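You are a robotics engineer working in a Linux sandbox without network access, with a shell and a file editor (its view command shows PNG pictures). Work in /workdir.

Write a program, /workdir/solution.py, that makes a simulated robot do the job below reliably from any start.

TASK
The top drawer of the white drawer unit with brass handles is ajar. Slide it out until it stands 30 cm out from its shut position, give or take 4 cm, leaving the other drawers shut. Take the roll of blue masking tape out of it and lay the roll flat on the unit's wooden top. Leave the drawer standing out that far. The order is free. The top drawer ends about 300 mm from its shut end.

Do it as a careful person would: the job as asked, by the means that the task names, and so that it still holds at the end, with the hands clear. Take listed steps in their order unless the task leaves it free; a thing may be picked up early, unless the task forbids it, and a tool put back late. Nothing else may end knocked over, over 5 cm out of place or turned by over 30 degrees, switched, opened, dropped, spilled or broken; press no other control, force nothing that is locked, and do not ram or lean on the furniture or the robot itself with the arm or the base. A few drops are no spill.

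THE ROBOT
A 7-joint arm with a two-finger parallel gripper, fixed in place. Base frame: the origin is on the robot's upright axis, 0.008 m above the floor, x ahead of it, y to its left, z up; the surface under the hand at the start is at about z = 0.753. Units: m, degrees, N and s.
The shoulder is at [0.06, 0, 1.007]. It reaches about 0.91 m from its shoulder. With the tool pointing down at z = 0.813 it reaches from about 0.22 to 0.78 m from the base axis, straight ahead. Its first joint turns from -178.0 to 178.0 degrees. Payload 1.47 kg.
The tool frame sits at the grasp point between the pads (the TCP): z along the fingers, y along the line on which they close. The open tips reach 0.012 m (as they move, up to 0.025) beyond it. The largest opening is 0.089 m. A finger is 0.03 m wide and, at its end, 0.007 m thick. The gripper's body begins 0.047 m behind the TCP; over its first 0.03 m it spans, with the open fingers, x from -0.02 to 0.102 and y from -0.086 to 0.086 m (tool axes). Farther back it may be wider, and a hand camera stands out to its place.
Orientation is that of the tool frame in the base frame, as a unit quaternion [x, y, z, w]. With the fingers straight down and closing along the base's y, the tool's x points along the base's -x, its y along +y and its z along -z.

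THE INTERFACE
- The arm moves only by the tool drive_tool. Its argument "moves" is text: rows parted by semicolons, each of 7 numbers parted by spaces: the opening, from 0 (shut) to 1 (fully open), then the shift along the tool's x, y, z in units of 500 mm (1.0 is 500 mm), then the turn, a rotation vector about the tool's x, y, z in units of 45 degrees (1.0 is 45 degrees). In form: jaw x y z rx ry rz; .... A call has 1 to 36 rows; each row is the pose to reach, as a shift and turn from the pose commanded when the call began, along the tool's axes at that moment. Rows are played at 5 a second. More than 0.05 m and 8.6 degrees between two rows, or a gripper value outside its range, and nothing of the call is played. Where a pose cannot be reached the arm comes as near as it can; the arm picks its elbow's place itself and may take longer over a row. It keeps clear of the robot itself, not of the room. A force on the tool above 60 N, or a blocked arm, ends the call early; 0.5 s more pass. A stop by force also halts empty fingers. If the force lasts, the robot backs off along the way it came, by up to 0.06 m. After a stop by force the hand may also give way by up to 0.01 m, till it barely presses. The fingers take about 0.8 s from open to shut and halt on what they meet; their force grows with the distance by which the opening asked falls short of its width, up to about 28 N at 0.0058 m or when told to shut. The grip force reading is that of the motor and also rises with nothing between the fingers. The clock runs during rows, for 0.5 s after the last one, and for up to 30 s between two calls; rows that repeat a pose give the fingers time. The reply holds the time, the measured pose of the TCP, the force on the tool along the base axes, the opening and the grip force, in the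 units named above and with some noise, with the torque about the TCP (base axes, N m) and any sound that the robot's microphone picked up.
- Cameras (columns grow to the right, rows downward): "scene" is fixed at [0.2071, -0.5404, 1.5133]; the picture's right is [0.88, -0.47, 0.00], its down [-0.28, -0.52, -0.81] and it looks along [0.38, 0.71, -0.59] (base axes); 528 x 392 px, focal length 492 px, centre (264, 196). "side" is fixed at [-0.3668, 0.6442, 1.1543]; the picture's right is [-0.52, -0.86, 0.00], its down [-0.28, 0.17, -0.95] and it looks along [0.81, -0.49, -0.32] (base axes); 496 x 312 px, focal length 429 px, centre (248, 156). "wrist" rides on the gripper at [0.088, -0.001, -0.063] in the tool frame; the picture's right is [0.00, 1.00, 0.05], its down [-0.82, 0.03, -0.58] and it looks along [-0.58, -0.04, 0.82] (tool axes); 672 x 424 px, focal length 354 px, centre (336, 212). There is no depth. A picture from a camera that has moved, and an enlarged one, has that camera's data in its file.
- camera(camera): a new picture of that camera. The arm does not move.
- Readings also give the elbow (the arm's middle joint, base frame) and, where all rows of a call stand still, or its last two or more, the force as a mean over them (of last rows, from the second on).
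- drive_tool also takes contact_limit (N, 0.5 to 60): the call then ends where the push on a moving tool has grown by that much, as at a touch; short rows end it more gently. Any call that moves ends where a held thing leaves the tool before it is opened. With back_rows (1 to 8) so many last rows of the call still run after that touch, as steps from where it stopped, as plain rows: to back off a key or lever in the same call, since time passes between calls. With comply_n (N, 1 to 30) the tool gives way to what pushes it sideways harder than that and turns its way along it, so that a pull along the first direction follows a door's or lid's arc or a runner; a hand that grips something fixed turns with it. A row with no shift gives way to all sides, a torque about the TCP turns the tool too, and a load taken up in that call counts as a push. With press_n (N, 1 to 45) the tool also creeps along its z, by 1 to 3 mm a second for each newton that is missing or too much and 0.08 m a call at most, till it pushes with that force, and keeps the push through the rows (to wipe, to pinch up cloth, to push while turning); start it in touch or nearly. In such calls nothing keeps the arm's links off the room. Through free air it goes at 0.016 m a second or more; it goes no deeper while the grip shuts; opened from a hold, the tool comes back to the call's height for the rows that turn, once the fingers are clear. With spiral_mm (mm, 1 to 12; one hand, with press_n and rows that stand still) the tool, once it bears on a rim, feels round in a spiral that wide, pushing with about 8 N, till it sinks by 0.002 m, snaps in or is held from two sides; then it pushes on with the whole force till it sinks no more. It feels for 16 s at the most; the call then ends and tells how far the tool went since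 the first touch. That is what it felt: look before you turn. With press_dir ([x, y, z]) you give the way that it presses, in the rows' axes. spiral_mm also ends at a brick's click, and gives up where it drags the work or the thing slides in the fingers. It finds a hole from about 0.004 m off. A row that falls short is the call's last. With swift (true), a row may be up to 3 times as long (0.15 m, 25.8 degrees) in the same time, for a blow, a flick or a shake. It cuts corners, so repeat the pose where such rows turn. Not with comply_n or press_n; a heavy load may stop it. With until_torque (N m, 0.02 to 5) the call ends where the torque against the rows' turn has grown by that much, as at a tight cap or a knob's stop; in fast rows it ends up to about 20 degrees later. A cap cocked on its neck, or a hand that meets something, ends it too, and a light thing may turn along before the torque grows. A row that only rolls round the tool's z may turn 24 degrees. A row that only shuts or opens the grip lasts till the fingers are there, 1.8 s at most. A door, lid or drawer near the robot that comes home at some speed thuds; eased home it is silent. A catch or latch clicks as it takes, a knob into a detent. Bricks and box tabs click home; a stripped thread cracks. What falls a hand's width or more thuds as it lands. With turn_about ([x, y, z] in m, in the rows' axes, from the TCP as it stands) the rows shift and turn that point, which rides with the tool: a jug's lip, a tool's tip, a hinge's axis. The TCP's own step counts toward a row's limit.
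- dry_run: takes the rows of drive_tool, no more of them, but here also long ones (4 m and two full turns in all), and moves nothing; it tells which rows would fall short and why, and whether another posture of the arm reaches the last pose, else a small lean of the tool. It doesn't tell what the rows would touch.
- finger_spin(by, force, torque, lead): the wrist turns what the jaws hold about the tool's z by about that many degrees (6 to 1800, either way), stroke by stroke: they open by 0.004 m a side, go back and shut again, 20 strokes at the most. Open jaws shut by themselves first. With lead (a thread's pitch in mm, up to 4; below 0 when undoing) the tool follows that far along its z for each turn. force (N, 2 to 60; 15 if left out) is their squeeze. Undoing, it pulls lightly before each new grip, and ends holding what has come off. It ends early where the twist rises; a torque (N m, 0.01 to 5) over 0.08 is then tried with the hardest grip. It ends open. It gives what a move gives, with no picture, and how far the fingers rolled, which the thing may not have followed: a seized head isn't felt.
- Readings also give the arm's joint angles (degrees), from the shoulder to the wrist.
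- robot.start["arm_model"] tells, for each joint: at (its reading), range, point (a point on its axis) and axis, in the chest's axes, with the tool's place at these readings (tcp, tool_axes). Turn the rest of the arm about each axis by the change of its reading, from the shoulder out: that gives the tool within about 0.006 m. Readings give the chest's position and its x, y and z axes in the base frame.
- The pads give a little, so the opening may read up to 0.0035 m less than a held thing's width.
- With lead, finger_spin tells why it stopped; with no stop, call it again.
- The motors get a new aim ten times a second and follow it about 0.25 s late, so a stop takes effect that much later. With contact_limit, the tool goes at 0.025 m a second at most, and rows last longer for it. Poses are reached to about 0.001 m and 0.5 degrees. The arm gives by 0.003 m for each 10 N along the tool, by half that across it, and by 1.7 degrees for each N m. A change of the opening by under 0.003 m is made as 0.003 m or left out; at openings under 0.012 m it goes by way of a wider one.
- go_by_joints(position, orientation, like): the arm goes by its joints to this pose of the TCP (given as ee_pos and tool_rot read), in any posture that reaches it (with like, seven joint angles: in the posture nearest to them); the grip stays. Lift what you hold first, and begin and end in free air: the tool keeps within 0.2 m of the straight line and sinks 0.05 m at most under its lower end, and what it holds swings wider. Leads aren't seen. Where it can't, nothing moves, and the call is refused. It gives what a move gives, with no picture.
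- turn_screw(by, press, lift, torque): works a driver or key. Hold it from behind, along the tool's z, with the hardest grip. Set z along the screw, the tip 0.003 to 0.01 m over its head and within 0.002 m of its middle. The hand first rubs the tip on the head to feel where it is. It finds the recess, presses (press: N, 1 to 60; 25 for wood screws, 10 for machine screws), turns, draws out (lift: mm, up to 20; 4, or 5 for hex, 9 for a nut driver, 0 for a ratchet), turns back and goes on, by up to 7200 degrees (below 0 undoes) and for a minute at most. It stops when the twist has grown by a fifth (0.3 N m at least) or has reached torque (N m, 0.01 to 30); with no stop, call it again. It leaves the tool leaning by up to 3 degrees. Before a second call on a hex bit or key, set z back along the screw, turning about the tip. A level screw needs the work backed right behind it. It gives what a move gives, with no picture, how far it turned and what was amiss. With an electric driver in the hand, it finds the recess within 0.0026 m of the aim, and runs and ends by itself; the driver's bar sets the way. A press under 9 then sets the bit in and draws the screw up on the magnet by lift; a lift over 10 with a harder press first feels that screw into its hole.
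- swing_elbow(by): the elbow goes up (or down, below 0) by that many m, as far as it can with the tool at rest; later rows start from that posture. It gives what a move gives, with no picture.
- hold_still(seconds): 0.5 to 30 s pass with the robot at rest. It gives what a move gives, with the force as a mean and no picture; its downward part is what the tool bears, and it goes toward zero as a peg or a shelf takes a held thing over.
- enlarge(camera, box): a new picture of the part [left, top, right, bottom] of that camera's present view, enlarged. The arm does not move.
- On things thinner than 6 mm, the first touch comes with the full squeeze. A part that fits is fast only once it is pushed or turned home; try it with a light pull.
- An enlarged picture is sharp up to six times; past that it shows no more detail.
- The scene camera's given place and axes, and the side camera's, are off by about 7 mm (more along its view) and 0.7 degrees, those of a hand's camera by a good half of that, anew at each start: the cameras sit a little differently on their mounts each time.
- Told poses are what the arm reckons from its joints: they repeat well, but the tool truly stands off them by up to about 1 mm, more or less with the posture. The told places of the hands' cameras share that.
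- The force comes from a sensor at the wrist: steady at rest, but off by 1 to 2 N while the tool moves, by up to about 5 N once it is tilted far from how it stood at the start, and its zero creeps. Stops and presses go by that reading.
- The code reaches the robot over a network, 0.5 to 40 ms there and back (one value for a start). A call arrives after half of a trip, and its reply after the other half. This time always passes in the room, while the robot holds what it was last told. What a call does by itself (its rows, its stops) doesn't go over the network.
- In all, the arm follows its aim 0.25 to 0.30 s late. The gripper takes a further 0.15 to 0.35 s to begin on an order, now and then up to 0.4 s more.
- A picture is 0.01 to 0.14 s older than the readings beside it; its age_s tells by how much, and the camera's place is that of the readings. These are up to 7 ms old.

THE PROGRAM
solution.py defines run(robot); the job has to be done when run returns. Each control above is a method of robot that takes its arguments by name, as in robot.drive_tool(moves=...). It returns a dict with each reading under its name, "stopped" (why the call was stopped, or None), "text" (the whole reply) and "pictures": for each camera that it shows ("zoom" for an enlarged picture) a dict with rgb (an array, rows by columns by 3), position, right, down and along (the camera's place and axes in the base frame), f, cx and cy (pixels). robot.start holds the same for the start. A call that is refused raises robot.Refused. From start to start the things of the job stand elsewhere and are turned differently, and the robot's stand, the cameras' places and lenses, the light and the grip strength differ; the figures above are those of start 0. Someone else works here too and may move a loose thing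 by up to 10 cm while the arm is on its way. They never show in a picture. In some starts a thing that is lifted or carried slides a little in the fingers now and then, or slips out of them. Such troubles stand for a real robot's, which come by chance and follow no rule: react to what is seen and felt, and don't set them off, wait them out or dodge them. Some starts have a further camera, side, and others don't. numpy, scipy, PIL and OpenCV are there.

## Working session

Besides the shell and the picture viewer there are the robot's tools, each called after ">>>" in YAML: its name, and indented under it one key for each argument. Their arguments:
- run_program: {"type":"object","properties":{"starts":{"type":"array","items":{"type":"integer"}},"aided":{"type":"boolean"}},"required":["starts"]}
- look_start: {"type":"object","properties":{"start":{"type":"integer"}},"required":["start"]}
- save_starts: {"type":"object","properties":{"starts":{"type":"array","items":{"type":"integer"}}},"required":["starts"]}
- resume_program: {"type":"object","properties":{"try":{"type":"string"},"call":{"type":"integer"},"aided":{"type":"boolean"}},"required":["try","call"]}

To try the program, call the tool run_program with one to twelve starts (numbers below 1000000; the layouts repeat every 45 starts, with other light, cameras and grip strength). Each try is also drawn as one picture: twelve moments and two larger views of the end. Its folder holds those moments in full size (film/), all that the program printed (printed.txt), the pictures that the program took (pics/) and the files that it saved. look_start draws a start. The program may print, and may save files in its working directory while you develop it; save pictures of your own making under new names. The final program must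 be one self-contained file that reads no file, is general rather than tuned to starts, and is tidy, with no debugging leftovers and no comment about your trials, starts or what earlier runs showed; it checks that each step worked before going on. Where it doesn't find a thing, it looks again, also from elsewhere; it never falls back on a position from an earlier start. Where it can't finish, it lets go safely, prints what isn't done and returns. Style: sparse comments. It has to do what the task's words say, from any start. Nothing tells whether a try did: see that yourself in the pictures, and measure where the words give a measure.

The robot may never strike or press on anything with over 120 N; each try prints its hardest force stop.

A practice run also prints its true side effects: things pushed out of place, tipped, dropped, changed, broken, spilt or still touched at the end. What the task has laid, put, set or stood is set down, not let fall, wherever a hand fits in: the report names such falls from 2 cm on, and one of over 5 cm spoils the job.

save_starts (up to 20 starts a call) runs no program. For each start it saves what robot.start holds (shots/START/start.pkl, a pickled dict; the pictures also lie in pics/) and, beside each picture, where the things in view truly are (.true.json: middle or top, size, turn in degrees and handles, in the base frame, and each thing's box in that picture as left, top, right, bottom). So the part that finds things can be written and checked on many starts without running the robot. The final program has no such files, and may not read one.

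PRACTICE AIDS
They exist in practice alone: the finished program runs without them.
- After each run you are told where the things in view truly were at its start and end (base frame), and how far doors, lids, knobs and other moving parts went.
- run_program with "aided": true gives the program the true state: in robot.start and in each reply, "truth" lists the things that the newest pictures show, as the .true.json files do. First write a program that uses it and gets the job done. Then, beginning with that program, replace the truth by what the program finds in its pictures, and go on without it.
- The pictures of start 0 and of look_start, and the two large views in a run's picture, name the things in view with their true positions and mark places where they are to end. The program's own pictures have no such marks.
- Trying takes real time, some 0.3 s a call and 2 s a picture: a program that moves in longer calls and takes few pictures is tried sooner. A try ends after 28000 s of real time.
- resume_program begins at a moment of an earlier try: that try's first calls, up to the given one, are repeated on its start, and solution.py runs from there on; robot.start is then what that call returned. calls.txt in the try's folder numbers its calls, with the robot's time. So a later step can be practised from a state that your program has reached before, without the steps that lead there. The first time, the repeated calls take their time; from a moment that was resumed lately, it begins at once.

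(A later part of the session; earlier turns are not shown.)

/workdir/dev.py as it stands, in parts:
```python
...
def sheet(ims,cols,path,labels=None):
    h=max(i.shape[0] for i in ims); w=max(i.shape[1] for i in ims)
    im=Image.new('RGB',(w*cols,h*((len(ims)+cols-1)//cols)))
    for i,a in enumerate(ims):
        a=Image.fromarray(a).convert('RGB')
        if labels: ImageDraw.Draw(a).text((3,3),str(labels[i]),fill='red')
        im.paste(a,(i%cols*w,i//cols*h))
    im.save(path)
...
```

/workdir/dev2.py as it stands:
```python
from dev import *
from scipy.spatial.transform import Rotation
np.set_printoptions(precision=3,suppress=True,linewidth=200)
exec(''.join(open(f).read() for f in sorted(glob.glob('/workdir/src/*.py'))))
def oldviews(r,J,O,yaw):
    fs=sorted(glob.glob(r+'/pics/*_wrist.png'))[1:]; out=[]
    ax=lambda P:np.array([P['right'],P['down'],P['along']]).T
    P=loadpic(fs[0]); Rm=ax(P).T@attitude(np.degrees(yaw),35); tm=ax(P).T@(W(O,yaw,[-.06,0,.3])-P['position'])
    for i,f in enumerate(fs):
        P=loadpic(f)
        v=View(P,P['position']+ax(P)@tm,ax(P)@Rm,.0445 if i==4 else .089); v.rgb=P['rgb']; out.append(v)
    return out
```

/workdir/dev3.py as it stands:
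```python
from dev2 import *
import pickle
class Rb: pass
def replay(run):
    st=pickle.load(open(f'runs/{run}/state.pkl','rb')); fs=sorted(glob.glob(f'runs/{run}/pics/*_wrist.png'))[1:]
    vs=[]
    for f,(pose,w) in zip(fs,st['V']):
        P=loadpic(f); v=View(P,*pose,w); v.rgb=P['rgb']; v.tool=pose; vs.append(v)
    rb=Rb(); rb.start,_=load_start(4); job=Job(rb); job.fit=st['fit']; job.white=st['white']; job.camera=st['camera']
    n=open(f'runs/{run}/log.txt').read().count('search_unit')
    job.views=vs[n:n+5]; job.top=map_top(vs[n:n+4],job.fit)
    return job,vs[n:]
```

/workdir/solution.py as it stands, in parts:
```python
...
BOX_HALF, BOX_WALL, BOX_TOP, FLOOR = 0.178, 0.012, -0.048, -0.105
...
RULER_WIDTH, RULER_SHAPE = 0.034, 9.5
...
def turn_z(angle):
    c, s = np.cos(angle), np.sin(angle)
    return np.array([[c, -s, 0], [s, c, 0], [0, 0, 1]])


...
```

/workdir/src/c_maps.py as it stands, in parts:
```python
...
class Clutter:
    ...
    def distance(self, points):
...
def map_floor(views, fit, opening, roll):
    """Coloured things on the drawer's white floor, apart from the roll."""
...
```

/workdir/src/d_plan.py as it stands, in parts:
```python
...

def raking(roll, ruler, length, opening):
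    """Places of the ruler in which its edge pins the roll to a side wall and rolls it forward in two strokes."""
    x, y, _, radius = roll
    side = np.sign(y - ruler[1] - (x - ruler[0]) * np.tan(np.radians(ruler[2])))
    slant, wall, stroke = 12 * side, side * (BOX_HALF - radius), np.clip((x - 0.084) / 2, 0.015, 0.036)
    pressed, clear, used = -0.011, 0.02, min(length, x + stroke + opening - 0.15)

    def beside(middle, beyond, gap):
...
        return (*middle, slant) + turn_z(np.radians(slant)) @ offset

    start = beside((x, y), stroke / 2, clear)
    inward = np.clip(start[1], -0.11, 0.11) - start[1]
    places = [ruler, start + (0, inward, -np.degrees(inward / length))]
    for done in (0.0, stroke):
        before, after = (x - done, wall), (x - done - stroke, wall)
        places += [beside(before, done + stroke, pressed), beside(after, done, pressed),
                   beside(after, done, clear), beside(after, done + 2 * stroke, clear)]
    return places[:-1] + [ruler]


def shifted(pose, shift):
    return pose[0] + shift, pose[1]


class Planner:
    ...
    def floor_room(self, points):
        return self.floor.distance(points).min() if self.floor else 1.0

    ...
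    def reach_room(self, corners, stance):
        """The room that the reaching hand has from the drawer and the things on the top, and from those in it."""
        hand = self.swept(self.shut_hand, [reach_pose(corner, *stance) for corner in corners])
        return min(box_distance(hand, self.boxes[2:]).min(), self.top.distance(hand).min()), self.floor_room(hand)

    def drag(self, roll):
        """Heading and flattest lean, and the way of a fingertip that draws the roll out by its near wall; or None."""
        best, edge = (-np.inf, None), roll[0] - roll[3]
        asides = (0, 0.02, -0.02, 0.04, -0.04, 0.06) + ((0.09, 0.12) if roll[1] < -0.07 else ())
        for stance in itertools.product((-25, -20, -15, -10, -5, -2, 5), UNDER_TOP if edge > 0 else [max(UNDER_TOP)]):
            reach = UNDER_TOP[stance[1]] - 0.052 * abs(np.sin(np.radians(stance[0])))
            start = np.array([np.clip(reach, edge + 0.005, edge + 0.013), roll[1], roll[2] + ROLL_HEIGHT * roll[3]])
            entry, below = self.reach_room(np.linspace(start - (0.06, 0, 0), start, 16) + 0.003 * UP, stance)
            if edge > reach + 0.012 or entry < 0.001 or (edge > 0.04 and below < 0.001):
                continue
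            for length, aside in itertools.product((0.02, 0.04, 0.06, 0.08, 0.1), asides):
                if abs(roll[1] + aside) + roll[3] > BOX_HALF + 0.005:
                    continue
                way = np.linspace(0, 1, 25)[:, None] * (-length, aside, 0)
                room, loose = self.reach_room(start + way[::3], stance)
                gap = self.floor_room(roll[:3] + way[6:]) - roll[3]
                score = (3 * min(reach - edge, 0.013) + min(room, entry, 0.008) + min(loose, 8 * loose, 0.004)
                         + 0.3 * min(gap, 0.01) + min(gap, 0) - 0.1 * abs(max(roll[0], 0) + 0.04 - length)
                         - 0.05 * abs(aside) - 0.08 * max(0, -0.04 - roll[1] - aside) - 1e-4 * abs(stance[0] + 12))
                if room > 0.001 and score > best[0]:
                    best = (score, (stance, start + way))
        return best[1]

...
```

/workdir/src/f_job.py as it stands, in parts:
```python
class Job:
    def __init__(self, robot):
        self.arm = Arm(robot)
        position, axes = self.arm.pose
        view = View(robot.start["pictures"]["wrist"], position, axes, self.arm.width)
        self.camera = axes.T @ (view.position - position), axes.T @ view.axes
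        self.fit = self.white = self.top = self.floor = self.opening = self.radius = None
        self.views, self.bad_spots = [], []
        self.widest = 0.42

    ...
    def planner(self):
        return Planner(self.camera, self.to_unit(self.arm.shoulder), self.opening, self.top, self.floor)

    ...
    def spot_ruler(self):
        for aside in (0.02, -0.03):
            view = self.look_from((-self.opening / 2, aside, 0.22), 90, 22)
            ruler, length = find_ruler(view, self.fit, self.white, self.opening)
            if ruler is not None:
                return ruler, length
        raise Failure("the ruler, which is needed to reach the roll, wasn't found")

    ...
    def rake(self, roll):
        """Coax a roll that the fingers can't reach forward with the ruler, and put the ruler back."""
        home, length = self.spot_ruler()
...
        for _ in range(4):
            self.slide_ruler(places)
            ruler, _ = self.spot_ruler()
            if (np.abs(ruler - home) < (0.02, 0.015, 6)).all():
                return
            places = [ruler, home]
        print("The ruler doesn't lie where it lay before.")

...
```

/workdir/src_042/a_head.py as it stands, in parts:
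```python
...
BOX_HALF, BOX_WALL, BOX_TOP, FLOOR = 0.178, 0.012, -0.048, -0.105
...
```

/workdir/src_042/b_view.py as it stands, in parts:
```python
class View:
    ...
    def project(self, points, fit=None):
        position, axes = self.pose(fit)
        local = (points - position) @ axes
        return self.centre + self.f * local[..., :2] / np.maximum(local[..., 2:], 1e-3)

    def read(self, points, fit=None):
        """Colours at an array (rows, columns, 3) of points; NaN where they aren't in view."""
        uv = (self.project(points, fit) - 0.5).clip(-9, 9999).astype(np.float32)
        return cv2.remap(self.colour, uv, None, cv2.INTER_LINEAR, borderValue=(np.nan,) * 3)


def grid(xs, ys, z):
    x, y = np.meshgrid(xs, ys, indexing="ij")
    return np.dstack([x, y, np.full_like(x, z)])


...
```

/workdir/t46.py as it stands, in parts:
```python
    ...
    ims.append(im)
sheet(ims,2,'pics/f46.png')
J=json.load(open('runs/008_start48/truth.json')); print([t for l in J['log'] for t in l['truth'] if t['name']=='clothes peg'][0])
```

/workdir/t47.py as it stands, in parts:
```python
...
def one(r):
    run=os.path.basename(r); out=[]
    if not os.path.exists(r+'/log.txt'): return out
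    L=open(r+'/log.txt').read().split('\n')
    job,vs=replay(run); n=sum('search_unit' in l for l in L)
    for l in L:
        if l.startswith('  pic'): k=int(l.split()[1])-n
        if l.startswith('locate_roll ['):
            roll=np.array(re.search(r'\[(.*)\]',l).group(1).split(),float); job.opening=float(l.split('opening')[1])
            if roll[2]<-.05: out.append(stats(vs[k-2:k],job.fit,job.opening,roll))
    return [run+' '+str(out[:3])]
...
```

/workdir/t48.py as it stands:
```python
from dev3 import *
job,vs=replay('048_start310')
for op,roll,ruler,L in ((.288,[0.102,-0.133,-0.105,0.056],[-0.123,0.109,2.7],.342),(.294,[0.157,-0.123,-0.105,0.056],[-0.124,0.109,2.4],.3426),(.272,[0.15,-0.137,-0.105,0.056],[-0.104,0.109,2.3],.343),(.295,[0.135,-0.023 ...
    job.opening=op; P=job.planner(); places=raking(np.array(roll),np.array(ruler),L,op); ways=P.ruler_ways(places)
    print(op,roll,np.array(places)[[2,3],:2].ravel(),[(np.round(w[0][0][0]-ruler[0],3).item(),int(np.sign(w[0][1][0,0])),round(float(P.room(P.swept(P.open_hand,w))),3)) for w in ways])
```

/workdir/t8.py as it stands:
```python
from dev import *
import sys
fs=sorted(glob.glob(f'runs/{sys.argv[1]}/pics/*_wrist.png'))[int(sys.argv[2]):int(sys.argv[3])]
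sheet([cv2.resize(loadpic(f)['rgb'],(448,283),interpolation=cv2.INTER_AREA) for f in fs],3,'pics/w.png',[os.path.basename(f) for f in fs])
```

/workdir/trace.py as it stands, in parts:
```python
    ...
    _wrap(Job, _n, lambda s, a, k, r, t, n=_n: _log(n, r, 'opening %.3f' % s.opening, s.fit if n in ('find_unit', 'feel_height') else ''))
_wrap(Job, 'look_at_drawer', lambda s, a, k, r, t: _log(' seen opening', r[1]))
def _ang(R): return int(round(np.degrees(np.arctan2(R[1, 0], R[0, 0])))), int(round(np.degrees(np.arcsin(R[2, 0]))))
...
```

>>> run_program:
  starts: [310,490,580,625,670,318,324,315]

```text
start 310: the program ran to its end; ended at 280 s after 126 calls; force stops 0; side effects: none; picture: runs/049_start310/film.png
truly, at the start (base frame, m): top drawer middle [0.64, -0.221, 0.683], slid to 0.06 (shut 0.0, open 0.475); top of the drawer unit top [0.737, -0.311, 0.777], turned -133.0 degrees; kitchen scale tare button middle [0.493, -0.304, 0.796], slid to -0.0 (shut 0.0, open 0.002); kitchen scale middle [0.583, -0.255, 0.786], turned -94.0 degrees; turntable switch middle [0.276, -0.449, 0.778], turned to -7.0 degrees (shut -7.0, open 7.0); turntable platter middle [0.355, -0.523, 0.794], turned to 0.0 degrees (shut 0.0, open 360.0); display turntable middle [0.352, -0.52, 0.774], turned -133.0 degrees; weighing cup middle [0.702, -0.1, 0.802], turned -133.0 degrees
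truly, at the end (base frame, m): top drawer middle [0.467, -0.059, 0.683], slid to 0.2964 (shut 0.0, open 0.475); masking tape middle [0.624, -0.422, 0.788], turned -59.0 degrees; top of the drawer unit top [0.737, -0.311, 0.777], turned -133.0 degrees; clothes peg's jaw middle [0.399, -0.141, 0.681], turned to -0.0 degrees (shut 0.0, open 14.0); weighing cup middle [0.702, -0.1, 0.802], turned -133.0 degrees; clothes peg middle [0.403, -0.136, 0.674], turned -128.0 degrees; clothes peg's jaw middle [0.42, -0.161, 0.681], turned to -0.0 degrees (shut 0.0, open 14.0); clothes peg's jaw middle [0.443, -0.182, 0.681], turned to -0.0 degrees (shut 0.0, open 14.0); kitchen scale middle [0.583, -0.255, 0.786], turned -94.0 degrees; clothes peg middle [0.446, -0.177, 0.674], turned -125.0 degrees; pencil middle [0.624, -0.001, 0.675], turned -43.0 degrees; kitchen scale tare button middle [0.493, -0.304, 0.796], slid to -0.0 (shut 0.0, open 0.002); ruler middle [0.636, -0.054, 0.672], turned -40.0 degrees
truly, parts that move: top drawer slides from 0 (shut) to 475 (open) mm: 60 at the start, 59.1 to 297.1 on the way, 296.4 at the end; kitchen scale tare button slides from 0 (shut) to 2 (open) mm: -0 at the start, -0 to -0 on the way, -0 at the end; turntable switch turns from -7 (shut) to 7 (open) degrees: -7 at the start, -7 to -7 on the way, -7 at the end; turntable platter turns from 0 (shut) to 360 (open) degrees: 0 at the start, 0 to 0 on the way, 0 at the end; dial turns from 0 (shut) to 355 (open) degrees: 0 at the start, 0 to 0 on the way, 0 at the end; curing box lid turns from 0 (shut) to 105 (open) degrees: -0 at the start, -0 to -0 on the way, -0 at the end; clothes peg's jaw turns from 0 (shut) to 14 (open) degrees: -0 at the start, -0 to -0 on the way, -0 at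 the end; clothes peg's jaw turns from 0 (shut) to 14 (open) degrees: -0 at the start, -0 to -0 on the way, -0 at the end
Done: the roll lies on the top and the drawer stands 29 cm out.

start 490: the program ran to its end; ended at 271 s after 121 calls; force stops 0; side effects: none; picture: runs/049_start490/film.png
truly, at the start (base frame, m): top drawer middle [0.64, -0.221, 0.683], slid to 0.06 (shut 0.0, open 0.475); top of the drawer unit top [0.737, -0.311, 0.777], turned -133.0 degrees; weighing cup middle [0.702, -0.1, 0.802], turned -133.0 degrees; kitchen scale middle [0.583, -0.255, 0.786], turned -94.0 degrees; kitchen scale tare button middle [0.493, -0.304, 0.796], slid to -0.0 (shut 0.0, open 0.002)
truly, at the end (base frame, m): top drawer middle [0.468, -0.061, 0.683], slid to 0.2949 (shut 0.0, open 0.475); masking tape middle [0.631, -0.427, 0.788], turned -80.0 degrees; top of the drawer unit top [0.737, -0.311, 0.777], turned -133.0 degrees; clothes peg's jaw middle [0.4, -0.142, 0.681], turned to -0.0 degrees (shut 0.0, open 14.0); clothes peg middle [0.404, -0.137, 0.674], turned -128.0 degrees; weighing cup middle [0.702, -0.1, 0.802], turned -133.0 degrees; clothes peg's jaw middle [0.421, -0.162, 0.681], turned to -0.0 degrees (shut 0.0, open 14.0); clothes peg middle [0.426, -0.157, 0.674], turned -137.0 degrees; kitchen scale middle [0.583, -0.255, 0.786], turned -94.0 degrees; clothes peg's jaw middle [0.444, -0.183, 0.681], turned to -0.0 degrees (shut 0.0, open 14.0); kitchen scale tare button middle [0.493, -0.304, 0.796], slid to -0.0 (shut 0.0, open 0.002); clothes peg middle [0.448, -0.178, 0.674], turned -125.0 degrees; pencil middle [0.625, -0.002, 0.675], turned -43.0 degrees; ruler middle [0.636, -0.055, 0.672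], turned -40.0 degrees
truly, parts that move: top drawer slides from 0 (shut) to 475 (open) mm: 60 at the start, 59.9 to 297 on the way, 294.9 at the end; kitchen scale tare button slides from 0 (shut) to 2 (open) mm: -0 at the start, -0 to -0 on the way, -0 at the end; dial turns from 0 (shut) to 355 (open) degrees: 0 at the start, 0 to 0 on the way, 0 at the end; curing box lid turns from 0 (shut) to 105 (open) degrees: -0 at the start, -0 to -0 on the way, -0 at the end; turntable platter turns from 0 (shut) to 360 (open) degrees: 0 at the start, 0 to 0 on the way, 0 at the end; second drawer slides from 0 (shut) to 475 (open) mm: 0 at the start, 0 to 0 on the way, 0 at the end; clothes peg's jaw turns from 0 (shut) to 14 (open) degrees: -0 at the start, -0 to -0 on the way, -0 at the end; clothes peg's jaw turns from 0 (shut) to 14 (open) degrees: -0 at the start, -0 to -0 on the way, -0 at the end
Done: the roll lies on the top and the drawer stands 30 cm out.

start 580: the program ran to its end; ended at 309 s after 145 calls; force stops 0; side effects: none; picture: runs/049_start580/film.png
truly, at the start (base frame, m): top drawer middle [0.64, -0.221, 0.683], slid to 0.06 (shut 0.0, open 0.475); top of the drawer unit top [0.737, -0.311, 0.777], turned -133.0 degrees
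truly, at the end (base frame, m): top drawer middle [0.467, -0.059, 0.683], slid to 0.2967 (shut 0.0, open 0.475); masking tape middle [0.632, -0.425, 0.788], turned -34.0 degrees; top of the drawer unit top [0.737, -0.311, 0.777], turned -133.0 degrees; clothes peg's jaw middle [0.398, -0.141, 0.681], turned to -0.0 degrees (shut 0.0, open 14.0); weighing cup middle [0.702, -0.1, 0.802], turned -133.0 degrees; clothes peg middle [0.402, -0.136, 0.674], turned -128.0 degrees; clothes peg's jaw middle [0.419, -0.161, 0.681], turned to -0.0 degrees (shut 0.0, open 14.0); clothes peg middle [0.424, -0.156, 0.674], turned -137.0 degrees; kitchen scale middle [0.583, -0.255, 0.786], turned -94.0 degrees; clothes peg's jaw middle [0.442, -0.182, 0.681], turned to -0.0 degrees (shut 0.0, open 14.0); kitchen scale tare button middle [0.493, -0.304, 0.796], slid to -0.0 (shut 0.0, open 0.002); clothes peg middle [0.446, -0.177, 0.674], turned -125.0 degrees; pencil middle [0.624, -0.001, 0.675], turned -43.0 degrees; ruler middle [0.629, -0.047, 0.672], turned -40.0 degrees
truly, parts that move: top drawer slides from 0 (shut) to 475 (open) mm: 60 at the start, 59.8 to 297.1 on the way, 296.7 at the end; kitchen scale tare button slides from 0 (shut) to 2 (open) mm: -0 at the start, -0 to -0 on the way, -0 at the end; dial turns from 0 (shut) to 355 (open) degrees: 0 at the start, 0 to 0 on the way, 0 at the end; curing box lid turns from 0 (shut) to 105 (open) degrees: -0 at the start, -0 to -0 on the way, -0 at the end; turntable platter turns from 0 (shut) to 360 (open) degrees: 0 at the start, 0 to 0 on the way, 0 at the end; second drawer slides from 0 (shut) to 475 (open) mm: 0 at the start, 0 to 0 on the way, 0 at the end; third drawer slides from 0 (shut) to 475 (open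) mm: -0 at the start, -0 to -0 on the way, -0 at the end; clothes peg's jaw turns from 0 (shut) to 14 (open) degrees: -0 at the start, -0 to -0 on the way, -0 at the end
Done: the roll lies on the top and the drawer stands 30 cm out.

start 625: the program ran to its end; ended at 276 s after 126 calls; force stops 0; side effects: none; picture: runs/049_start625/film.png
truly, at the start (base frame, m): top drawer middle [0.64, -0.221, 0.683], slid to 0.06 (shut 0.0, open 0.475); top of the drawer unit top [0.737, -0.311, 0.777], turned -133.0 degrees; turntable switch middle [0.276, -0.449, 0.778], turned to -7.0 degrees (shut -7.0, open 7.0); kitchen scale tare button middle [0.493, -0.304, 0.796], slid to -0.0 (shut 0.0, open 0.002); turntable platter middle [0.355, -0.523, 0.794], turned to 0.0 degrees (shut 0.0, open 360.0); display turntable middle [0.352, -0.52, 0.774], turned -133.0 degrees; kitchen scale middle [0.583, -0.255, 0.786], turned -94.0 degrees
truly, at the end (base frame, m): top drawer middle [0.467, -0.059, 0.683], slid to 0.2965 (shut 0.0, open 0.475); masking tape middle [0.633, -0.425, 0.788], turned -105.0 degrees; top of the drawer unit top [0.737, -0.311, 0.777], turned -133.0 degrees; clothes peg's jaw middle [0.398, -0.141, 0.681], turned to -0.0 degrees (shut 0.0, open 14.0); weighing cup middle [0.702, -0.1, 0.802], turned -133.0 degrees; clothes peg middle [0.403, -0.136, 0.674], turned -128.0 degrees; clothes peg's jaw middle [0.42, -0.161, 0.681], turned to -0.0 degrees (shut 0.0, open 14.0); clothes peg middle [0.424, -0.156, 0.674], turned -137.0 degrees; kitchen scale middle [0.583, -0.255, 0.786], turned -94.0 degrees; clothes peg's jaw middle [0.443, -0.182, 0.681], turned to -0.0 degrees (shut 0.0, open 14.0); kitchen scale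 tare button middle [0.493, -0.304, 0.796], slid to -0.0 (shut 0.0, open 0.002); clothes peg middle [0.446, -0.177, 0.674], turned -125.0 degrees; pencil middle [0.624, -0.001, 0.675], turned -43.0 degrees; ruler middle [0.635, -0.056, 0.672], turned -41.0 degrees
truly, parts that move: top drawer slides from 0 (shut) to 475 (open) mm: 60 at the start, 60 to 297.1 on the way, 296.5 at the end; turntable switch turns from -7 (shut) to 7 (open) degrees: -7 at the start, -7 to -7 on the way, -7 at the end; kitchen scale tare button slides from 0 (shut) to 2 (open) mm: -0 at the start, -0 to -0 on the way, -0 at the end; turntable platter turns from 0 (shut) to 360 (open) degrees: 0 at the start, 0 to 0 on the way, 0 at the end; dial turns from 0 (shut) to 355 (open) degrees: 0 at the start, 0 to 0 on the way, 0 at the end; curing box lid turns from 0 (shut) to 105 (open) degrees: -0 at the start, -0 to -0 on the way, -0 at the end; clothes peg's jaw turns from 0 (shut) to 14 (open) degrees: -0 at the start, -0 to -0 on the way, -0 at the end; clothes peg's jaw turns from 0 (shut) to 14 (open) degrees: -0 at the start, -0 to -0 on the way, -0 at the end
Done: the roll lies on the top and the drawer stands 30 cm out.

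start 670: the program ran to its end; ended at 322 s after 152 calls; force stops 0; side effects: peg was pushed out of place; picture: runs/049_start670/film.png
truly, at the start (base frame, m): top drawer middle [0.64, -0.221, 0.683], slid to 0.06 (shut 0.0, open 0.475); top of the drawer unit top [0.737, -0.311, 0.777], turned -133.0 degrees
truly, at the end (base frame, m): top drawer middle [0.467, -0.059, 0.683], slid to 0.2966 (shut 0.0, open 0.475); masking tape middle [0.63, -0.431, 0.788], turned -111.0 degrees; top of the drawer unit top [0.737, -0.311, 0.777], turned -133.0 degrees; clothes peg's jaw middle [0.384, -0.115, 0.681], turned to -0.0 degrees (shut 0.0, open 14.0); clothes peg's jaw middle [0.39, -0.123, 0.681], turned to -0.0 degrees (shut 0.0, open 14.0); clothes peg's jaw middle [0.393, -0.133, 0.681], turned to -0.0 degrees (shut 0.0, open 14.0); clothes peg middle [0.39, -0.113, 0.674], turned -160.0 degrees; weighing cup middle [0.702, -0.1, 0.802], turned -133.0 degrees; kitchen scale middle [0.583, -0.255, 0.786], turned -94.0 degrees; kitchen scale tare button middle [0.493, -0.304, 0.796], slid to -0.0 (shut 0.0, open 0.002); pencil middle [0.624, -0.001, 0.675], turned -43.0 degrees; ruler middle [0.632, -0.051, 0.672], turned -41.0 degrees
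truly, parts that move: top drawer slides from 0 (shut) to 475 (open) mm: 60 at the start, 58.4 to 297.1 on the way, 296.6 at the end; kitchen scale tare button slides from 0 (shut) to 2 (open) mm: -0 at the start, -0 to -0 on the way, -0 at the end; dial turns from 0 (shut) to 355 (open) degrees: 0 at the start, 0 to 0 on the way, 0 at the end; curing box lid turns from 0 (shut) to 105 (open) degrees: -0 at the start, -0 to -0 on the way, -0 at the end; turntable platter turns from 0 (shut) to 360 (open) degrees: 0 at the start, 0 to 0 on the way, 0 at the end; third drawer slides from 0 (shut) to 475 (open) mm: -0 at the start, -0 to -0 on the way, -0 at the end; clothes peg's jaw turns from 0 (shut) to 14 (open) degrees: -0 at the start, -0 to -0 on the way, -0 at the end; clothes peg's jaw turns from 0 (shut) to 14 (open) degrees: -0 at the start, -0 to -0 on the way, -0 at the end
Done: the roll lies on the top and the drawer stands 30 cm out.

start 318: the program ran to its end; ended at 258 s after 125 calls; force stops 0; side effects: none; picture: runs/049_start318/film.png
truly, at the start (base frame, m): top drawer middle [0.616, 0.349, 0.692], slid to 0.06 (shut 0.0, open 0.475); top of the drawer unit top [0.749, 0.359, 0.785], turned -86.0 degrees
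truly, at the end (base frame, m): top drawer middle [0.378, 0.33, 0.692], slid to 0.2993 (shut 0.0, open 0.475); masking tape middle [0.832, 0.186, 0.797], turned -63.0 degrees; top of the drawer unit top [0.749, 0.359, 0.785], turned -86.0 degrees; clothes peg's jaw middle [0.334, 0.218, 0.69], turned to -0.0 degrees (shut 0.0, open 14.0); weighing cup middle [0.568, 0.443, 0.811], turned -67.0 degrees; clothes peg's jaw middle [0.349, 0.215, 0.69], turned to -0.0 degrees (shut 0.0, open 14.0); clothes peg's jaw middle [0.361, 0.214, 0.69], turned to -0.0 degrees (shut 0.0, open 14.0); clothes peg middle [0.331, 0.224, 0.683], turned -63.0 degrees; clothes peg middle [0.346, 0.221, 0.683], turned -59.0 degrees; clothes peg middle [0.358, 0.219, 0.683], turned -59.0 degrees; kitchen scale tare button middle [0.569, 0.208, 0.804], slid to -0.0 (shut 0.0, open 0.002); ruler middle [0.423, 0.439, 0.681], turned 3.0 degrees; pencil middle [0.418, 0.488, 0.684], turned 4.0 degrees; kitchen scale middle [0.636, 0.285, 0.794], turned -74.0 degrees; model grit tub lid middle [0.676, 0.476, 0.84], turned -39.0 degrees; model grit tub middle [0.678, 0.478, 0.813], turned -39.0 degrees
truly, parts that move: top drawer slides from 0 (shut) to 475 (open) mm: 60 at the start, 58.5 to 314.5 on the way, 299.3 at the end; kitchen scale tare button slides from 0 (shut) to 2 (open) mm: -0 at the start, -0 to -0 on the way, -0 at the end; dial turns from 0 (shut) to 355 (open) degrees: 0 at the start, 0 to 0 on the way, 0 at the end; curing box lid turns from 0 (shut) to 105 (open) degrees: -0 at the start, -0 to -0 on the way, -0 at the end; turntable platter turns from 0 (shut) to 360 (open) degrees: 0 at the start, 0 to 0 on the way, 0 at the end; second drawer slides from 0 (shut) to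 475 (open) mm: 0 at the start, 0 to 0 on the way, 0 at the end; clothes peg's jaw turns from 0 (shut) to 14 (open) degrees: -0 at the start, -0 to -0 on the way, -0 at the end; clothes peg's jaw turns from 0 (shut) to 14 (open) degrees: -0 at the start, -0 to -0 on the way, -0 at the end
The roll didn't arrive in the fingers; looking again.
Done: the roll lies on the top and the drawer stands 30 cm out.

start 324: the program ran to its end; ended at 196 s after 100 calls; force stops 0; side effects: none; picture: runs/049_start324/film.png
truly, at the start (base frame, m): top drawer middle [0.671, 0.245, 0.684], slid to 0.06 (shut 0.0, open 0.475); top of the drawer unit top [0.803, 0.236, 0.777], turned -94.0 degrees; weighing cup middle [0.642, 0.377, 0.802], turned -94.0 degrees; kitchen scale middle [0.632, 0.197, 0.786], turned -58.0 degrees; kitchen scale tare button middle [0.588, 0.105, 0.796], slid to -0.0 (shut 0.0, open 0.002)
truly, at the end (base frame, m): top drawer middle [0.43, 0.261, 0.684], slid to 0.3013 (shut 0.0, open 0.475); masking tape middle [0.769, 0.086, 0.79], turned 24.0 degrees; top of the drawer unit top [0.803, 0.236, 0.777], turned -94.0 degrees; clothes peg's jaw middle [0.43, 0.154, 0.682], turned to -0.0 degrees (shut 0.0, open 14.0); kitchen scale tare button middle [0.588, 0.105, 0.796], slid to -0.0 (shut 0.0, open 0.002); kitchen scale middle [0.632, 0.197, 0.786], turned -58.0 degrees; pencil middle [0.471, 0.378, 0.675], turned -14.0 degrees; weighing cup middle [0.642, 0.377, 0.802], turned -94.0 degrees; clothes peg middle [0.43, 0.161, 0.675], turned -89.0 degrees; clothes peg's jaw middle [0.459, 0.152, 0.682], turned to -0.0 degrees (shut 0.0, open 14.0); clothes peg middle [0.46, 0.159, 0.675], turned -98.0 degrees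; clothes peg middle [0.49, 0.157, 0.675], turned -86.0 degrees; ruler middle [0.564, 0.317, 0.673], turned 25.0 degrees
truly, parts that move: top drawer slides from 0 (shut) to 475 (open) mm: 60 at the start, 59.9 to 345.7 on the way, 301.3 at the end; kitchen scale tare button slides from 0 (shut) to 2 (open) mm: -0 at the start, -0 to -0 on the way, -0 at the end; dial turns from 0 (shut) to 355 (open) degrees: 0 at the start, 0 to 0 on the way, 0 at the end; curing box lid turns from 0 (shut) to 105 (open) degrees: -0 at the start, -0 to -0 on the way, -0 at the end; turntable platter turns from 0 (shut) to 360 (open) degrees: 0 at the start, 0 to 0 on the way, 0 at the end; second drawer slides from 0 (shut) to 475 (open) mm: 0 at the start, 0 to 0 on the way, 0 at the end; clothes peg's jaw turns from 0 (shut) to 14 (open) degrees: -0 at the start, -0 to -0 on the way, -0 at the end; clothes peg's jaw turns from 0 (shut) to 14 (open) degrees: -0 at the start, -0 to -0 on the way, -0 at the end
Done: the roll lies on the top and the drawer stands 30 cm out.

start 315: the program ran to its end; ended at 219 s after 113 calls; force stops 0; side effects: none; picture: runs/049_start315/film.png
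truly, at the start (base frame, m): top drawer middle [0.67, 0.253, 0.677], slid to 0.06 (shut 0.0, open 0.475); top of the drawer unit top [0.802, 0.239, 0.771], turned -96.0 degrees; turntable switch middle [0.52, -0.15, 0.772], turned to -7.0 degrees (shut -7.0, open 7.0); turntable platter middle [0.627, -0.16, 0.787], turned to 0.0 degrees (shut 0.0, open 360.0); display turntable middle [0.623, -0.16, 0.767], turned -96.0 degrees; left turret hatch middle [0.645, -0.372, 0.821], turned to -0.0 degrees (shut 0.0, open 110.0); kitchen scale tare button middle [0.599, 0.16, 0.79], slid to -0.0 (shut 0.0, open 0.002); right turret hatch middle [0.628, -0.399, 0.821], turned to -0.0 degrees (shut 0.0, open 110.0); tank turret middle [0.64, -0.387, 0.81], turned to -0.0 degrees (shut 0.0, open 90.0); model tank middle [0.64, -0.388, 0.774], turned -34.0 degrees; UV key middle [0.813, -0.199, 0.792], slid to -0.0 (shut 0.0, open 0.002); printed resin barrier middle [0.771, -0.275, 0.763], turned -66.0 degrees
truly, at the end (base frame, m): top drawer middle [0.429, 0.276, 0.677], slid to 0.3022 (shut 0.0, open 0.475); masking tape middle [0.871, 0.064, 0.784], turned 57.0 degrees; top of the drawer unit top [0.802, 0.239, 0.771], turned -96.0 degrees; kitchen scale tare button middle [0.599, 0.16, 0.79], slid to -0.0 (shut 0.0, open 0.002); clothes peg's jaw middle [0.375, 0.175, 0.675], turned to -0.0 degrees (shut 0.0, open 14.0); clothes peg's jaw middle [0.404, 0.172, 0.675], turned to -0.0 degrees (shut 0.0, open 14.0); pencil middle [0.461, 0.393, 0.669], turned -22.0 degrees; clothes peg middle [0.375, 0.181, 0.668], turned -91.0 degrees; clothes peg's jaw middle [0.435, 0.169, 0.675], turned to -0.0 degrees (shut 0.0, open 14.0); clothes peg middle [0.405, 0.178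, 0.668], turned -100.0 degrees; weighing cup middle [0.646, 0.386, 0.796], turned -96.0 degrees; clothes peg middle [0.435, 0.175, 0.668], turned -88.0 degrees; ruler middle [0.558, 0.338, 0.666], turned 27.0 degrees; kitchen scale middle [0.694, 0.196, 0.779], turned -102.0 degrees
truly, parts that move: top drawer slides from 0 (shut) to 475 (open) mm: 60 at the start, 59.9 to 339.1 on the way, 302.2 at the end; turntable switch turns from -7 (shut) to 7 (open) degrees: -7 at the start, -7 to -7 on the way, -7 at the end; turntable platter turns from 0 (shut) to 360 (open) degrees: 0 at the start, 0 to 0 on the way, 0 at the end; left turret hatch turns from 0 (shut) to 110 (open) degrees: -0 at the start, -0 to -0 on the way, -0 at the end; kitchen scale tare button slides from 0 (shut) to 2 (open) mm: -0 at the start, -0 to -0 on the way, -0 at the end; right turret hatch turns from 0 (shut) to 110 (open) degrees: -0 at the start, -0 to -0 on the way, -0 at the end; tank turret turns from 0 (shut) to 90 (open) degrees: -0 at the start, -0 to -0 on the way, -0 at the end; UV key slides from 0 (shut) to 2 (open) mm: -0 at the start, -0 to -0 on the way, -0 at the end
Done: the roll lies on the top and the drawer stands 30 cm out.
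```

```bash
cd /workdir; for s in 310 490 580 625 670 318; do echo == $s; grep -E '^(locate|dragplan|slide_ruler|pick|lay|plan \()' runs/049_start$s/log.txt | cut -c1-150; done; python t8.py 049_start670 9 24
```

```text
== 310
locate_roll [ 0.165 -0.122 -0.105  0.054] opening 0.294 
dragplan None
slide_ruler None opening 0.294 
locate_roll [ 0.095 -0.135 -0.105  0.055] opening 0.294 
dragplan ((-10, 72), array([ 0.045, -0.135, -0.081]), array([ 0.005, -0.015, -0.081]))
locate_roll [ 0.049 -0.01  -0.105  0.053] opening 0.294 
dragplan ((-10, 79), array([ 0.009, -0.01 , -0.082]), array([-0.071,  0.01 , -0.082]))
locate_roll [-0.03   0.01  -0.105  0.053] opening 0.294 
plan ((0, 20), (-15, 20), array([ 0.286, -0.156,  0.   ,  0.053]), 'h 0.055') 1.3s
pick True opening 0.294 
lay True opening 0.294 
== 490
locate_roll [ 0.158 -0.113 -0.105  0.054] opening 0.296 
dragplan None
slide_ruler None opening 0.296 
locate_roll [ 0.069 -0.126 -0.105  0.052] opening 0.296 
dragplan ((-10, 70), array([ 0.03 , -0.126, -0.082]), array([ 0.01 , -0.006, -0.082]))
locate_roll [ 0.05  -0.006 -0.105  0.054] opening 0.296 
dragplan ((-10, 79), array([ 0.01 , -0.006, -0.081]), array([-0.07 ,  0.014, -0.081]))
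locate_roll [-0.029  0.015 -0.105  0.054] opening 0.296 
plan ((-40, 35), (0, 35), array([ 0.292, -0.156,  0.   ,  0.054]), 'h 0.055') 1.4s
pick True opening 0.296 
lay True opening 0.296 
== 580
locate_roll [ 0.16  -0.115 -0.105  0.054] opening 0.295 
dragplan None
slide_ruler None opening 0.295 
locate_roll [ 0.092 -0.127 -0.105  0.053] opening 0.282 
locate_roll [ 0.078 -0.127 -0.105  0.052] opening 0.296 
dragplan ((-10, 70), array([ 0.039, -0.127, -0.082]), array([ 0.019, -0.037, -0.082]))
locate_roll [ 0.059 -0.035 -0.105  0.053] opening 0.296 
dragplan ((-10, 79), array([ 0.019, -0.035, -0.082]), array([-0.081,  0.025, -0.082]))
locate_roll [-0.04   0.027 -0.105  0.054] opening 0.296 
plan ((-10, 35), (0, 35), array([ 0.292, -0.156,  0.   ,  0.054]), 'h 0.055') 1.7s
pick True opening 0.296 
lay True opening 0.296 
== 625
locate_roll [ 0.161 -0.116 -0.105  0.054] opening 0.296 
dragplan None
slide_ruler None opening 0.296 
locate_roll [ 0.072 -0.131 -0.105  0.054] opening 0.296 
dragplan ((-15, 70), array([ 0.031, -0.131, -0.081]), array([ 0.011, -0.041, -0.081]))
locate_roll [ 0.049 -0.037 -0.105  0.053] opening 0.296 
dragplan ((-10, 79), array([ 0.009, -0.037, -0.082]), array([-0.071,  0.023, -0.082]))
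locate_roll [-0.032  0.024 -0.105  0.053] opening 0.296 
plan ((-10, 35), (0, 35), array([ 0.292, -0.156,  0.   ,  0.053]), 'h 0.055') 1.6s
pick True opening 0.296 
lay True opening 0.296 
== 670
locate_roll [ 0.151 -0.11  -0.105  0.053] opening 0.298 
dragplan None
slide_ruler None opening 0.298 
locate_roll [ 0.018 -0.124 -0.105  0.052] opening 0.289 
locate_roll [ 0.013 -0.124 -0.105  0.052] opening 0.298 
dragplan ((-10, 79), array([-0.027, -0.124, -0.082]), array([-0.047, -0.124, -0.082]))
locate_roll [-0.004 -0.124 -0.105  0.052] opening 0.298 
dragplan ((-10, 79), array([-0.043, -0.124, -0.082]), array([-0.063, -0.124, -0.082]))
locate_roll [-0.024 -0.124 -0.105  0.052] opening 0.298 
plan ((-20, 35), (-15, 35), array([ 0.292, -0.156,  0.   ,  0.052]), 'h 0.055') 0.9s
pick True opening 0.298 
lay True opening 0.298 
== 318
locate_roll [ 0.14  -0.011 -0.105  0.052] opening 0.299 
locate_roll [ 0.125 -0.011 -0.105  0.052] opening 0.314 
dragplan ((-2, 79), array([ 0.078, -0.011, -0.082]), array([-0.022, -0.011, -0.082]))
locate_roll [ 0.028 -0.01  -0.105  0.053] opening 0.314 
dragplan ((-10, 79), array([-0.012, -0.01 , -0.082]), array([-0.072, -0.01 , -0.082]))
locate_roll [-0.08  -0.063 -0.105  0.053] opening 0.314 
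plan ((10, 35), (15, 35), array([ 0.358, -0.174,  0.   ,  0.053]), 'h 0.055') 1.4s
pick True opening 0.314 
lay False opening 0.314 
locate_roll [-0.082 -0.057 -0.105  0.053] opening 0.314 
plan ((0, 35), (15, 35), array([ 0.358, -0.174,  0.   ,  0.053]), 'h 0.055') 1.6s
pick True opening 0.314 
lay True opening 0.314 
```

View /workdir/pics/w.png

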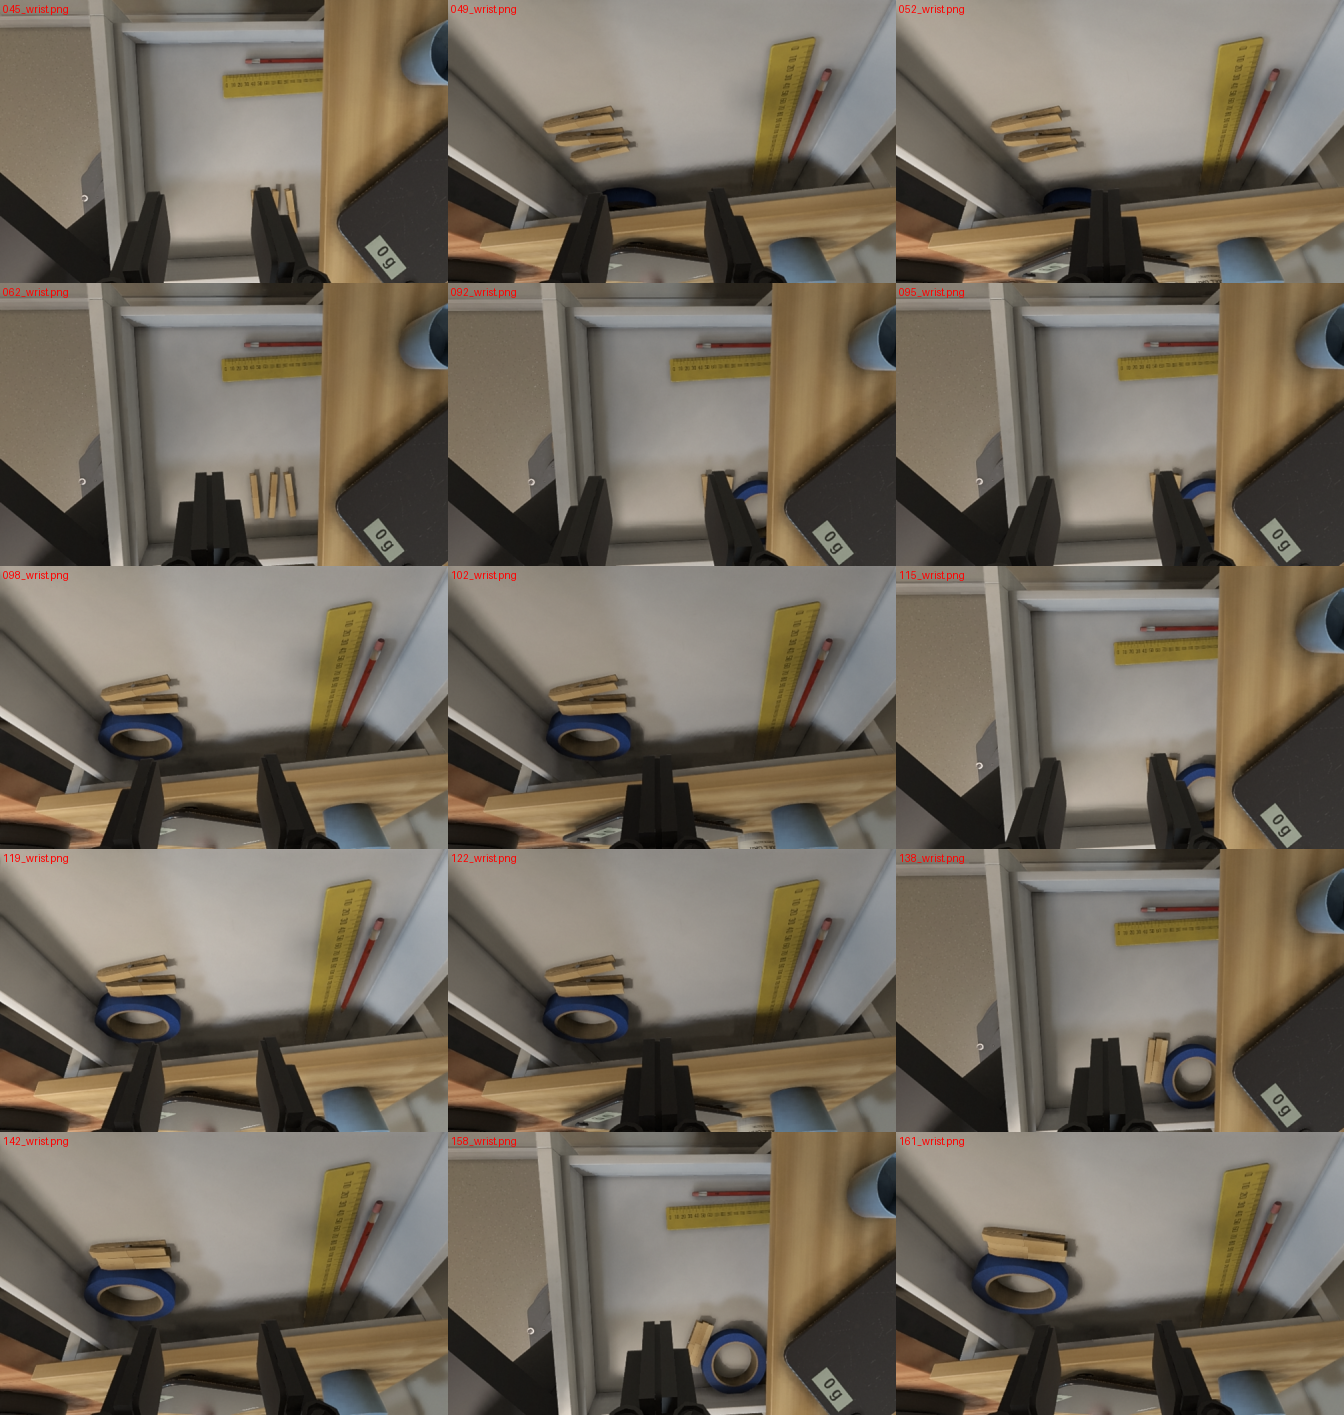

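```bash
cd /workdir && cat > t49.py <<'E'
from dev3 import *
import re
run='049_start670'; job,vs=replay(run); L=open(f'runs/{run}/log.txt').read().split('\n'); n=sum('search_unit' in l for l in L); ims=[]
for l in L:
    if l.startswith('  pic'): k=int(l.split()[1])-n
    if l.startswith(' seen opening'): k0=k-1
    if l.startswith('locate_roll ['): roll=np.array(re.search(r'\[(.*)\]',l).group(1).split(),float); job.opening=float(l.split('opening')[1]); V=vs[k0:k]
    if l.startswith('dragplan ('):
        job.floor=C=map_floor(V,job.fit,job.opening,roll); P=job.planner(); d=P.drag(roll); print(roll,len(V),d[0],d[1][-1]-d[1][0])
        for le,a in ((.02,0),(.02,.06),(.02,.12),(0,.12),(-.01,.12)):
            way=np.linspace(0,1,25)[:,None]*(-le,a,0); print(le,a,P.reach_room(d[1][0]+way[::3],d[0]),P.floor_room(roll[:3]+way[6:])-roll[3])
        g=grid(np.arange(.1,-.2,-.001),np.arange(.2,-.2,-.001),FLOOR)
        for v in V[:2]:
            im=cv2.remap(v.rgb,(v.project(g,job.fit)-.5).astype(np.float32),None,cv2.INTER_LINEAR)
            for z,cc in((0,(0,255,0)),(.01,(255,0,255))):
                m=(C.distance(g+[0,0,z])<0).astype(np.uint8); cv2.drawContours(im,cv2.findContours(m,cv2.RETR_LIST,cv2.CHAIN_APPROX_NONE)[0],-1,cc,1)
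            ims.append(im)
sheet(ims,2,'pics/f46.png')
E
python t49.py
```

```text
[ 0.013 -0.124 -0.105  0.052] 3 (-10, 79) [-0.02  0.    0.  ]
0.02 0 (np.float64(0.013494805925829136), np.float64(0.004879999999999999)) -0.019689011157192973
0.02 0.06 (np.float64(0.013494805925829136), np.float64(0.004879999999999999)) -0.039999999999999994
0.02 0.12 (np.float64(0.013494805925829136), np.float64(0.004879999999999999)) -0.03078679656440357
0 0.12 (np.float64(0.013494805925829136), np.float64(0.004879999999999999)) -0.018999999999999996
-0.01 0.12 (np.float64(0.013494805925829136), np.float64(0.004879999999999999)) -0.015999999999999993
[-0.004 -0.124 -0.105  0.052] 2 (-10, 79) [-0.02  0.    0.  ]
0.02 0 (np.float64(0.013494805925829136), np.float64(0.004879999999999999)) -0.021850373136637326
0.02 0.06 (np.float64(0.013494805925829136), np.float64(0.004879999999999999)) -0.033999999999999996
0.02 0.12 (np.float64(0.013494805925829136), np.float64(0.004879999999999999)) -0.024341366628121336
0 0.12 (np.float64(0.013494805925829136), np.float64(0.004879999999999999)) -0.012999999999999998
-0.01 0.12 (np.float64(0.013494805925829136), np.float64(0.005728385461890636)) -0.009999999999999995
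```

View /workdir/pics/f46.png

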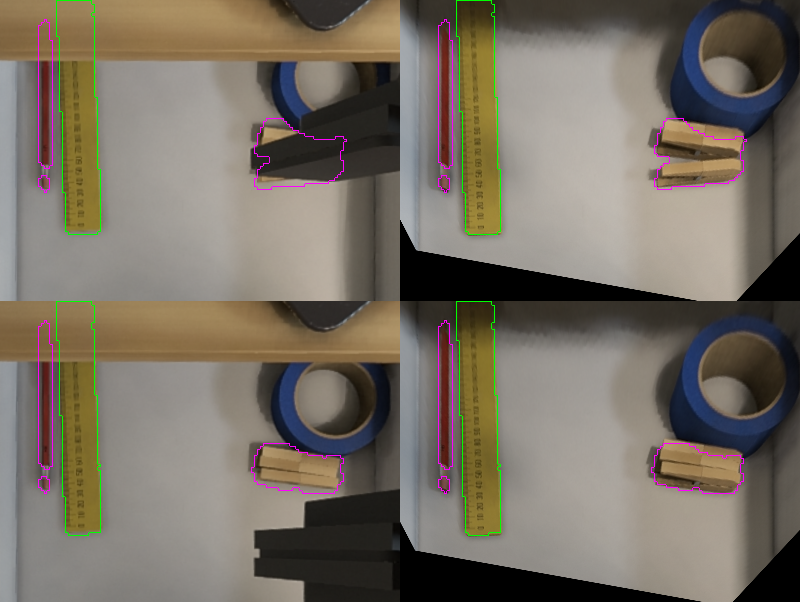

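```bash
cd /workdir && python - <<'E'
p='src/d_plan.py'; s=open(p).read()
old=s[s.index("def raking("):s.index("def shifted(")]
new='''def raking(roll, ruler, length, opening):
    """Places of the ruler in which its edge pins the roll to a side wall and rolls it forward."""
    x, y, _, radius = roll
    side = np.sign(y - ruler[1] - (x - ruler[0]) * np.tan(np.radians(ruler[2])))
    slant, wall, stroke = 12 * side, side * (BOX_HALF - radius), np.clip((x - 0.06) / 2, 0.015, 0.036)
    pressed, clear, used = -0.011, 0.02, min(length - 0.008, x + stroke + opening - 0.15)

    def beside(middle, beyond, gap):
        offset = beyond - used, -side * (radius + RULER_WIDTH / 2 + gap), 0
        return (*middle, slant) + turn_z(np.radians(slant)) @ offset

    start, end = beside((x, y), stroke / 2, clear), (x - stroke, wall)
    inward = np.clip(start[1], -0.11, 0.11) - start[1]
    return [start + (0, inward, -np.degrees(inward / length)), beside((x, wall), stroke, pressed),
            beside(end, 0, pressed), beside(end, 0, clear)]


'''
s=s.replace(old,new)
s=s.replace('''        asides = (0, 0.02, -0.02, 0.04, -0.04, 0.06) + ((0.09, 0.12) if roll[1] < -0.07 else ())
''','''        lengths = 0.02, 0.04, 0.06, 0.08, 0.1
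        pulls = list(itertools.product(lengths, (0, 0.02, -0.02, 0.04, -0.04, 0.06)))
        if roll[1] < -0.07:
            pulls += itertools.product((0, *lengths), (0.09, 0.12))
''')
s=s.replace("for length, aside in itertools.product((0.02, 0.04, 0.06, 0.08, 0.1), asides):","for length, aside in pulls:")
open(p,'w').write(s)
p='src/f_job.py'; s=open(p).read()
s=s.replace('''        home, length = self.spot_ruler()
        places = raking(roll, home, length, self.opening)
''','''        ruler, length = self.spot_ruler()
        if self.ruler_home is None:
            self.ruler_home = ruler + (self.opening, 0, 0)
        home = self.ruler_home - (self.opening, 0, 0)
        places = [ruler, *raking(roll, ruler, length, self.opening), home]
''')
s=s.replace("self.opening = self.radius = None","self.opening = self.radius = self.ruler_home = None")
open(p,'w').write(s)
E
sed -i 's/places=raking(np.array(roll),np.array(ruler),L,op)/places=[np.array(ruler),*raking(np.array(roll),np.array(ruler),L,op),np.array(ruler)]/; s/for op,roll,ruler,L in (/for op,roll,ruler,L in ((.294,[0.165,-0.122,-0.105,0.054],[-0.124,0.109,2.4],.325),(.294,[0.175,-0.122,-0.105,0.054],[-0.124,0.109,2.4],.325),/' t48.py; python t48.py; python t42.py | sed 's/array//g' > /tmp/new2_drags.txt; diff <(sed "s/, '[0-9.]*s')//" /tmp/new_drags.txt) <(sed "s/, '[0-9.]*s')//" /tmp/new2_drags.txt); python t49.py | grep '^\['; awk 'length>120' src/*.py; cat src/*.py trace.py > solution.py
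```

```text
0.294 [0.165, -0.122, -0.105, 0.054] [-0.097 -0.007 -0.169  0.001] [(0.025, -1, 0.003), (0.02, -1, 0.003), (0.03, -1, 0.003), (0.015, -1, 0.003), (0.035, -1, 0.003)]
0.294 [0.175, -0.122, -0.105, 0.054] [-0.087 -0.007 -0.159  0.001] [(0.015, -1, 0.003), (0.02, -1, 0.003), (0.025, -1, 0.003)]
0.288 [0.102, -0.133, -0.105, 0.056] [-0.12  -0.011 -0.161 -0.007] [(0.03, -1, 0.003), (0.035, -1, 0.003), (0.04, -1, 0.003), (0.045, -1, 0.003), (0.025, -1, 0.003), (0.05, -1, 0.003), (0.02, -1, 0.003), (0.015, -1, 0.003), (0.055, -1, 0.003), (0.06, -1, 0.003)]
0.294 [0.157, -0.123, -0.105, 0.056] [-0.122  0.001 -0.193  0.008] [(0.05, -1, 0.003), (0.055, -1, 0.003), (0.045, -1, 0.003), (0.04, -1, 0.003), (0.06, -1, 0.003), (0.035, -1, 0.003), (0.065, -1, 0.001)]
0.272 [0.15, -0.137, -0.105, 0.056] [-0.103 -0.005 -0.174  0.003] [(0.04, -1, 0.003), (0.045, -1, 0.002), (0.035, -1, 0.001)]
0.295 [0.135, -0.023, -0.105, 0.053] [-0.127 -0.009 -0.198 -0.002] [(0.055, -1, 0.003), (0.06, -1, 0.003), (0.05, -1, 0.003), (0.045, -1, 0.003), (0.04, -1, 0.003), (0.065, -1, 0.001)]
0.265 [0.135, 0.02, -0.105, 0.056] [-0.097 -0.009 -0.168 -0.002] []
0.265 [0.12, -0.1, -0.105, 0.056] [-0.097 -0.012 -0.156 -0.006] [(0.03, -1, 0.003), (0.035, -1, 0.003), (0.025, -1, 0.002)]
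[ 0.013 -0.124 -0.105  0.052] 3 (-10, 79) [0.   0.09 0.  ]
[-0.004 -0.124 -0.105  0.052] 2 (-10, 79) [0.   0.09 0.  ]
```

```bash
cd /workdir && sed -i 's/min(length - 0.008, x + stroke/min(length, x + stroke/' src/d_plan.py && cat src/*.py trace.py > solution.py
```

```text
(no output)
```

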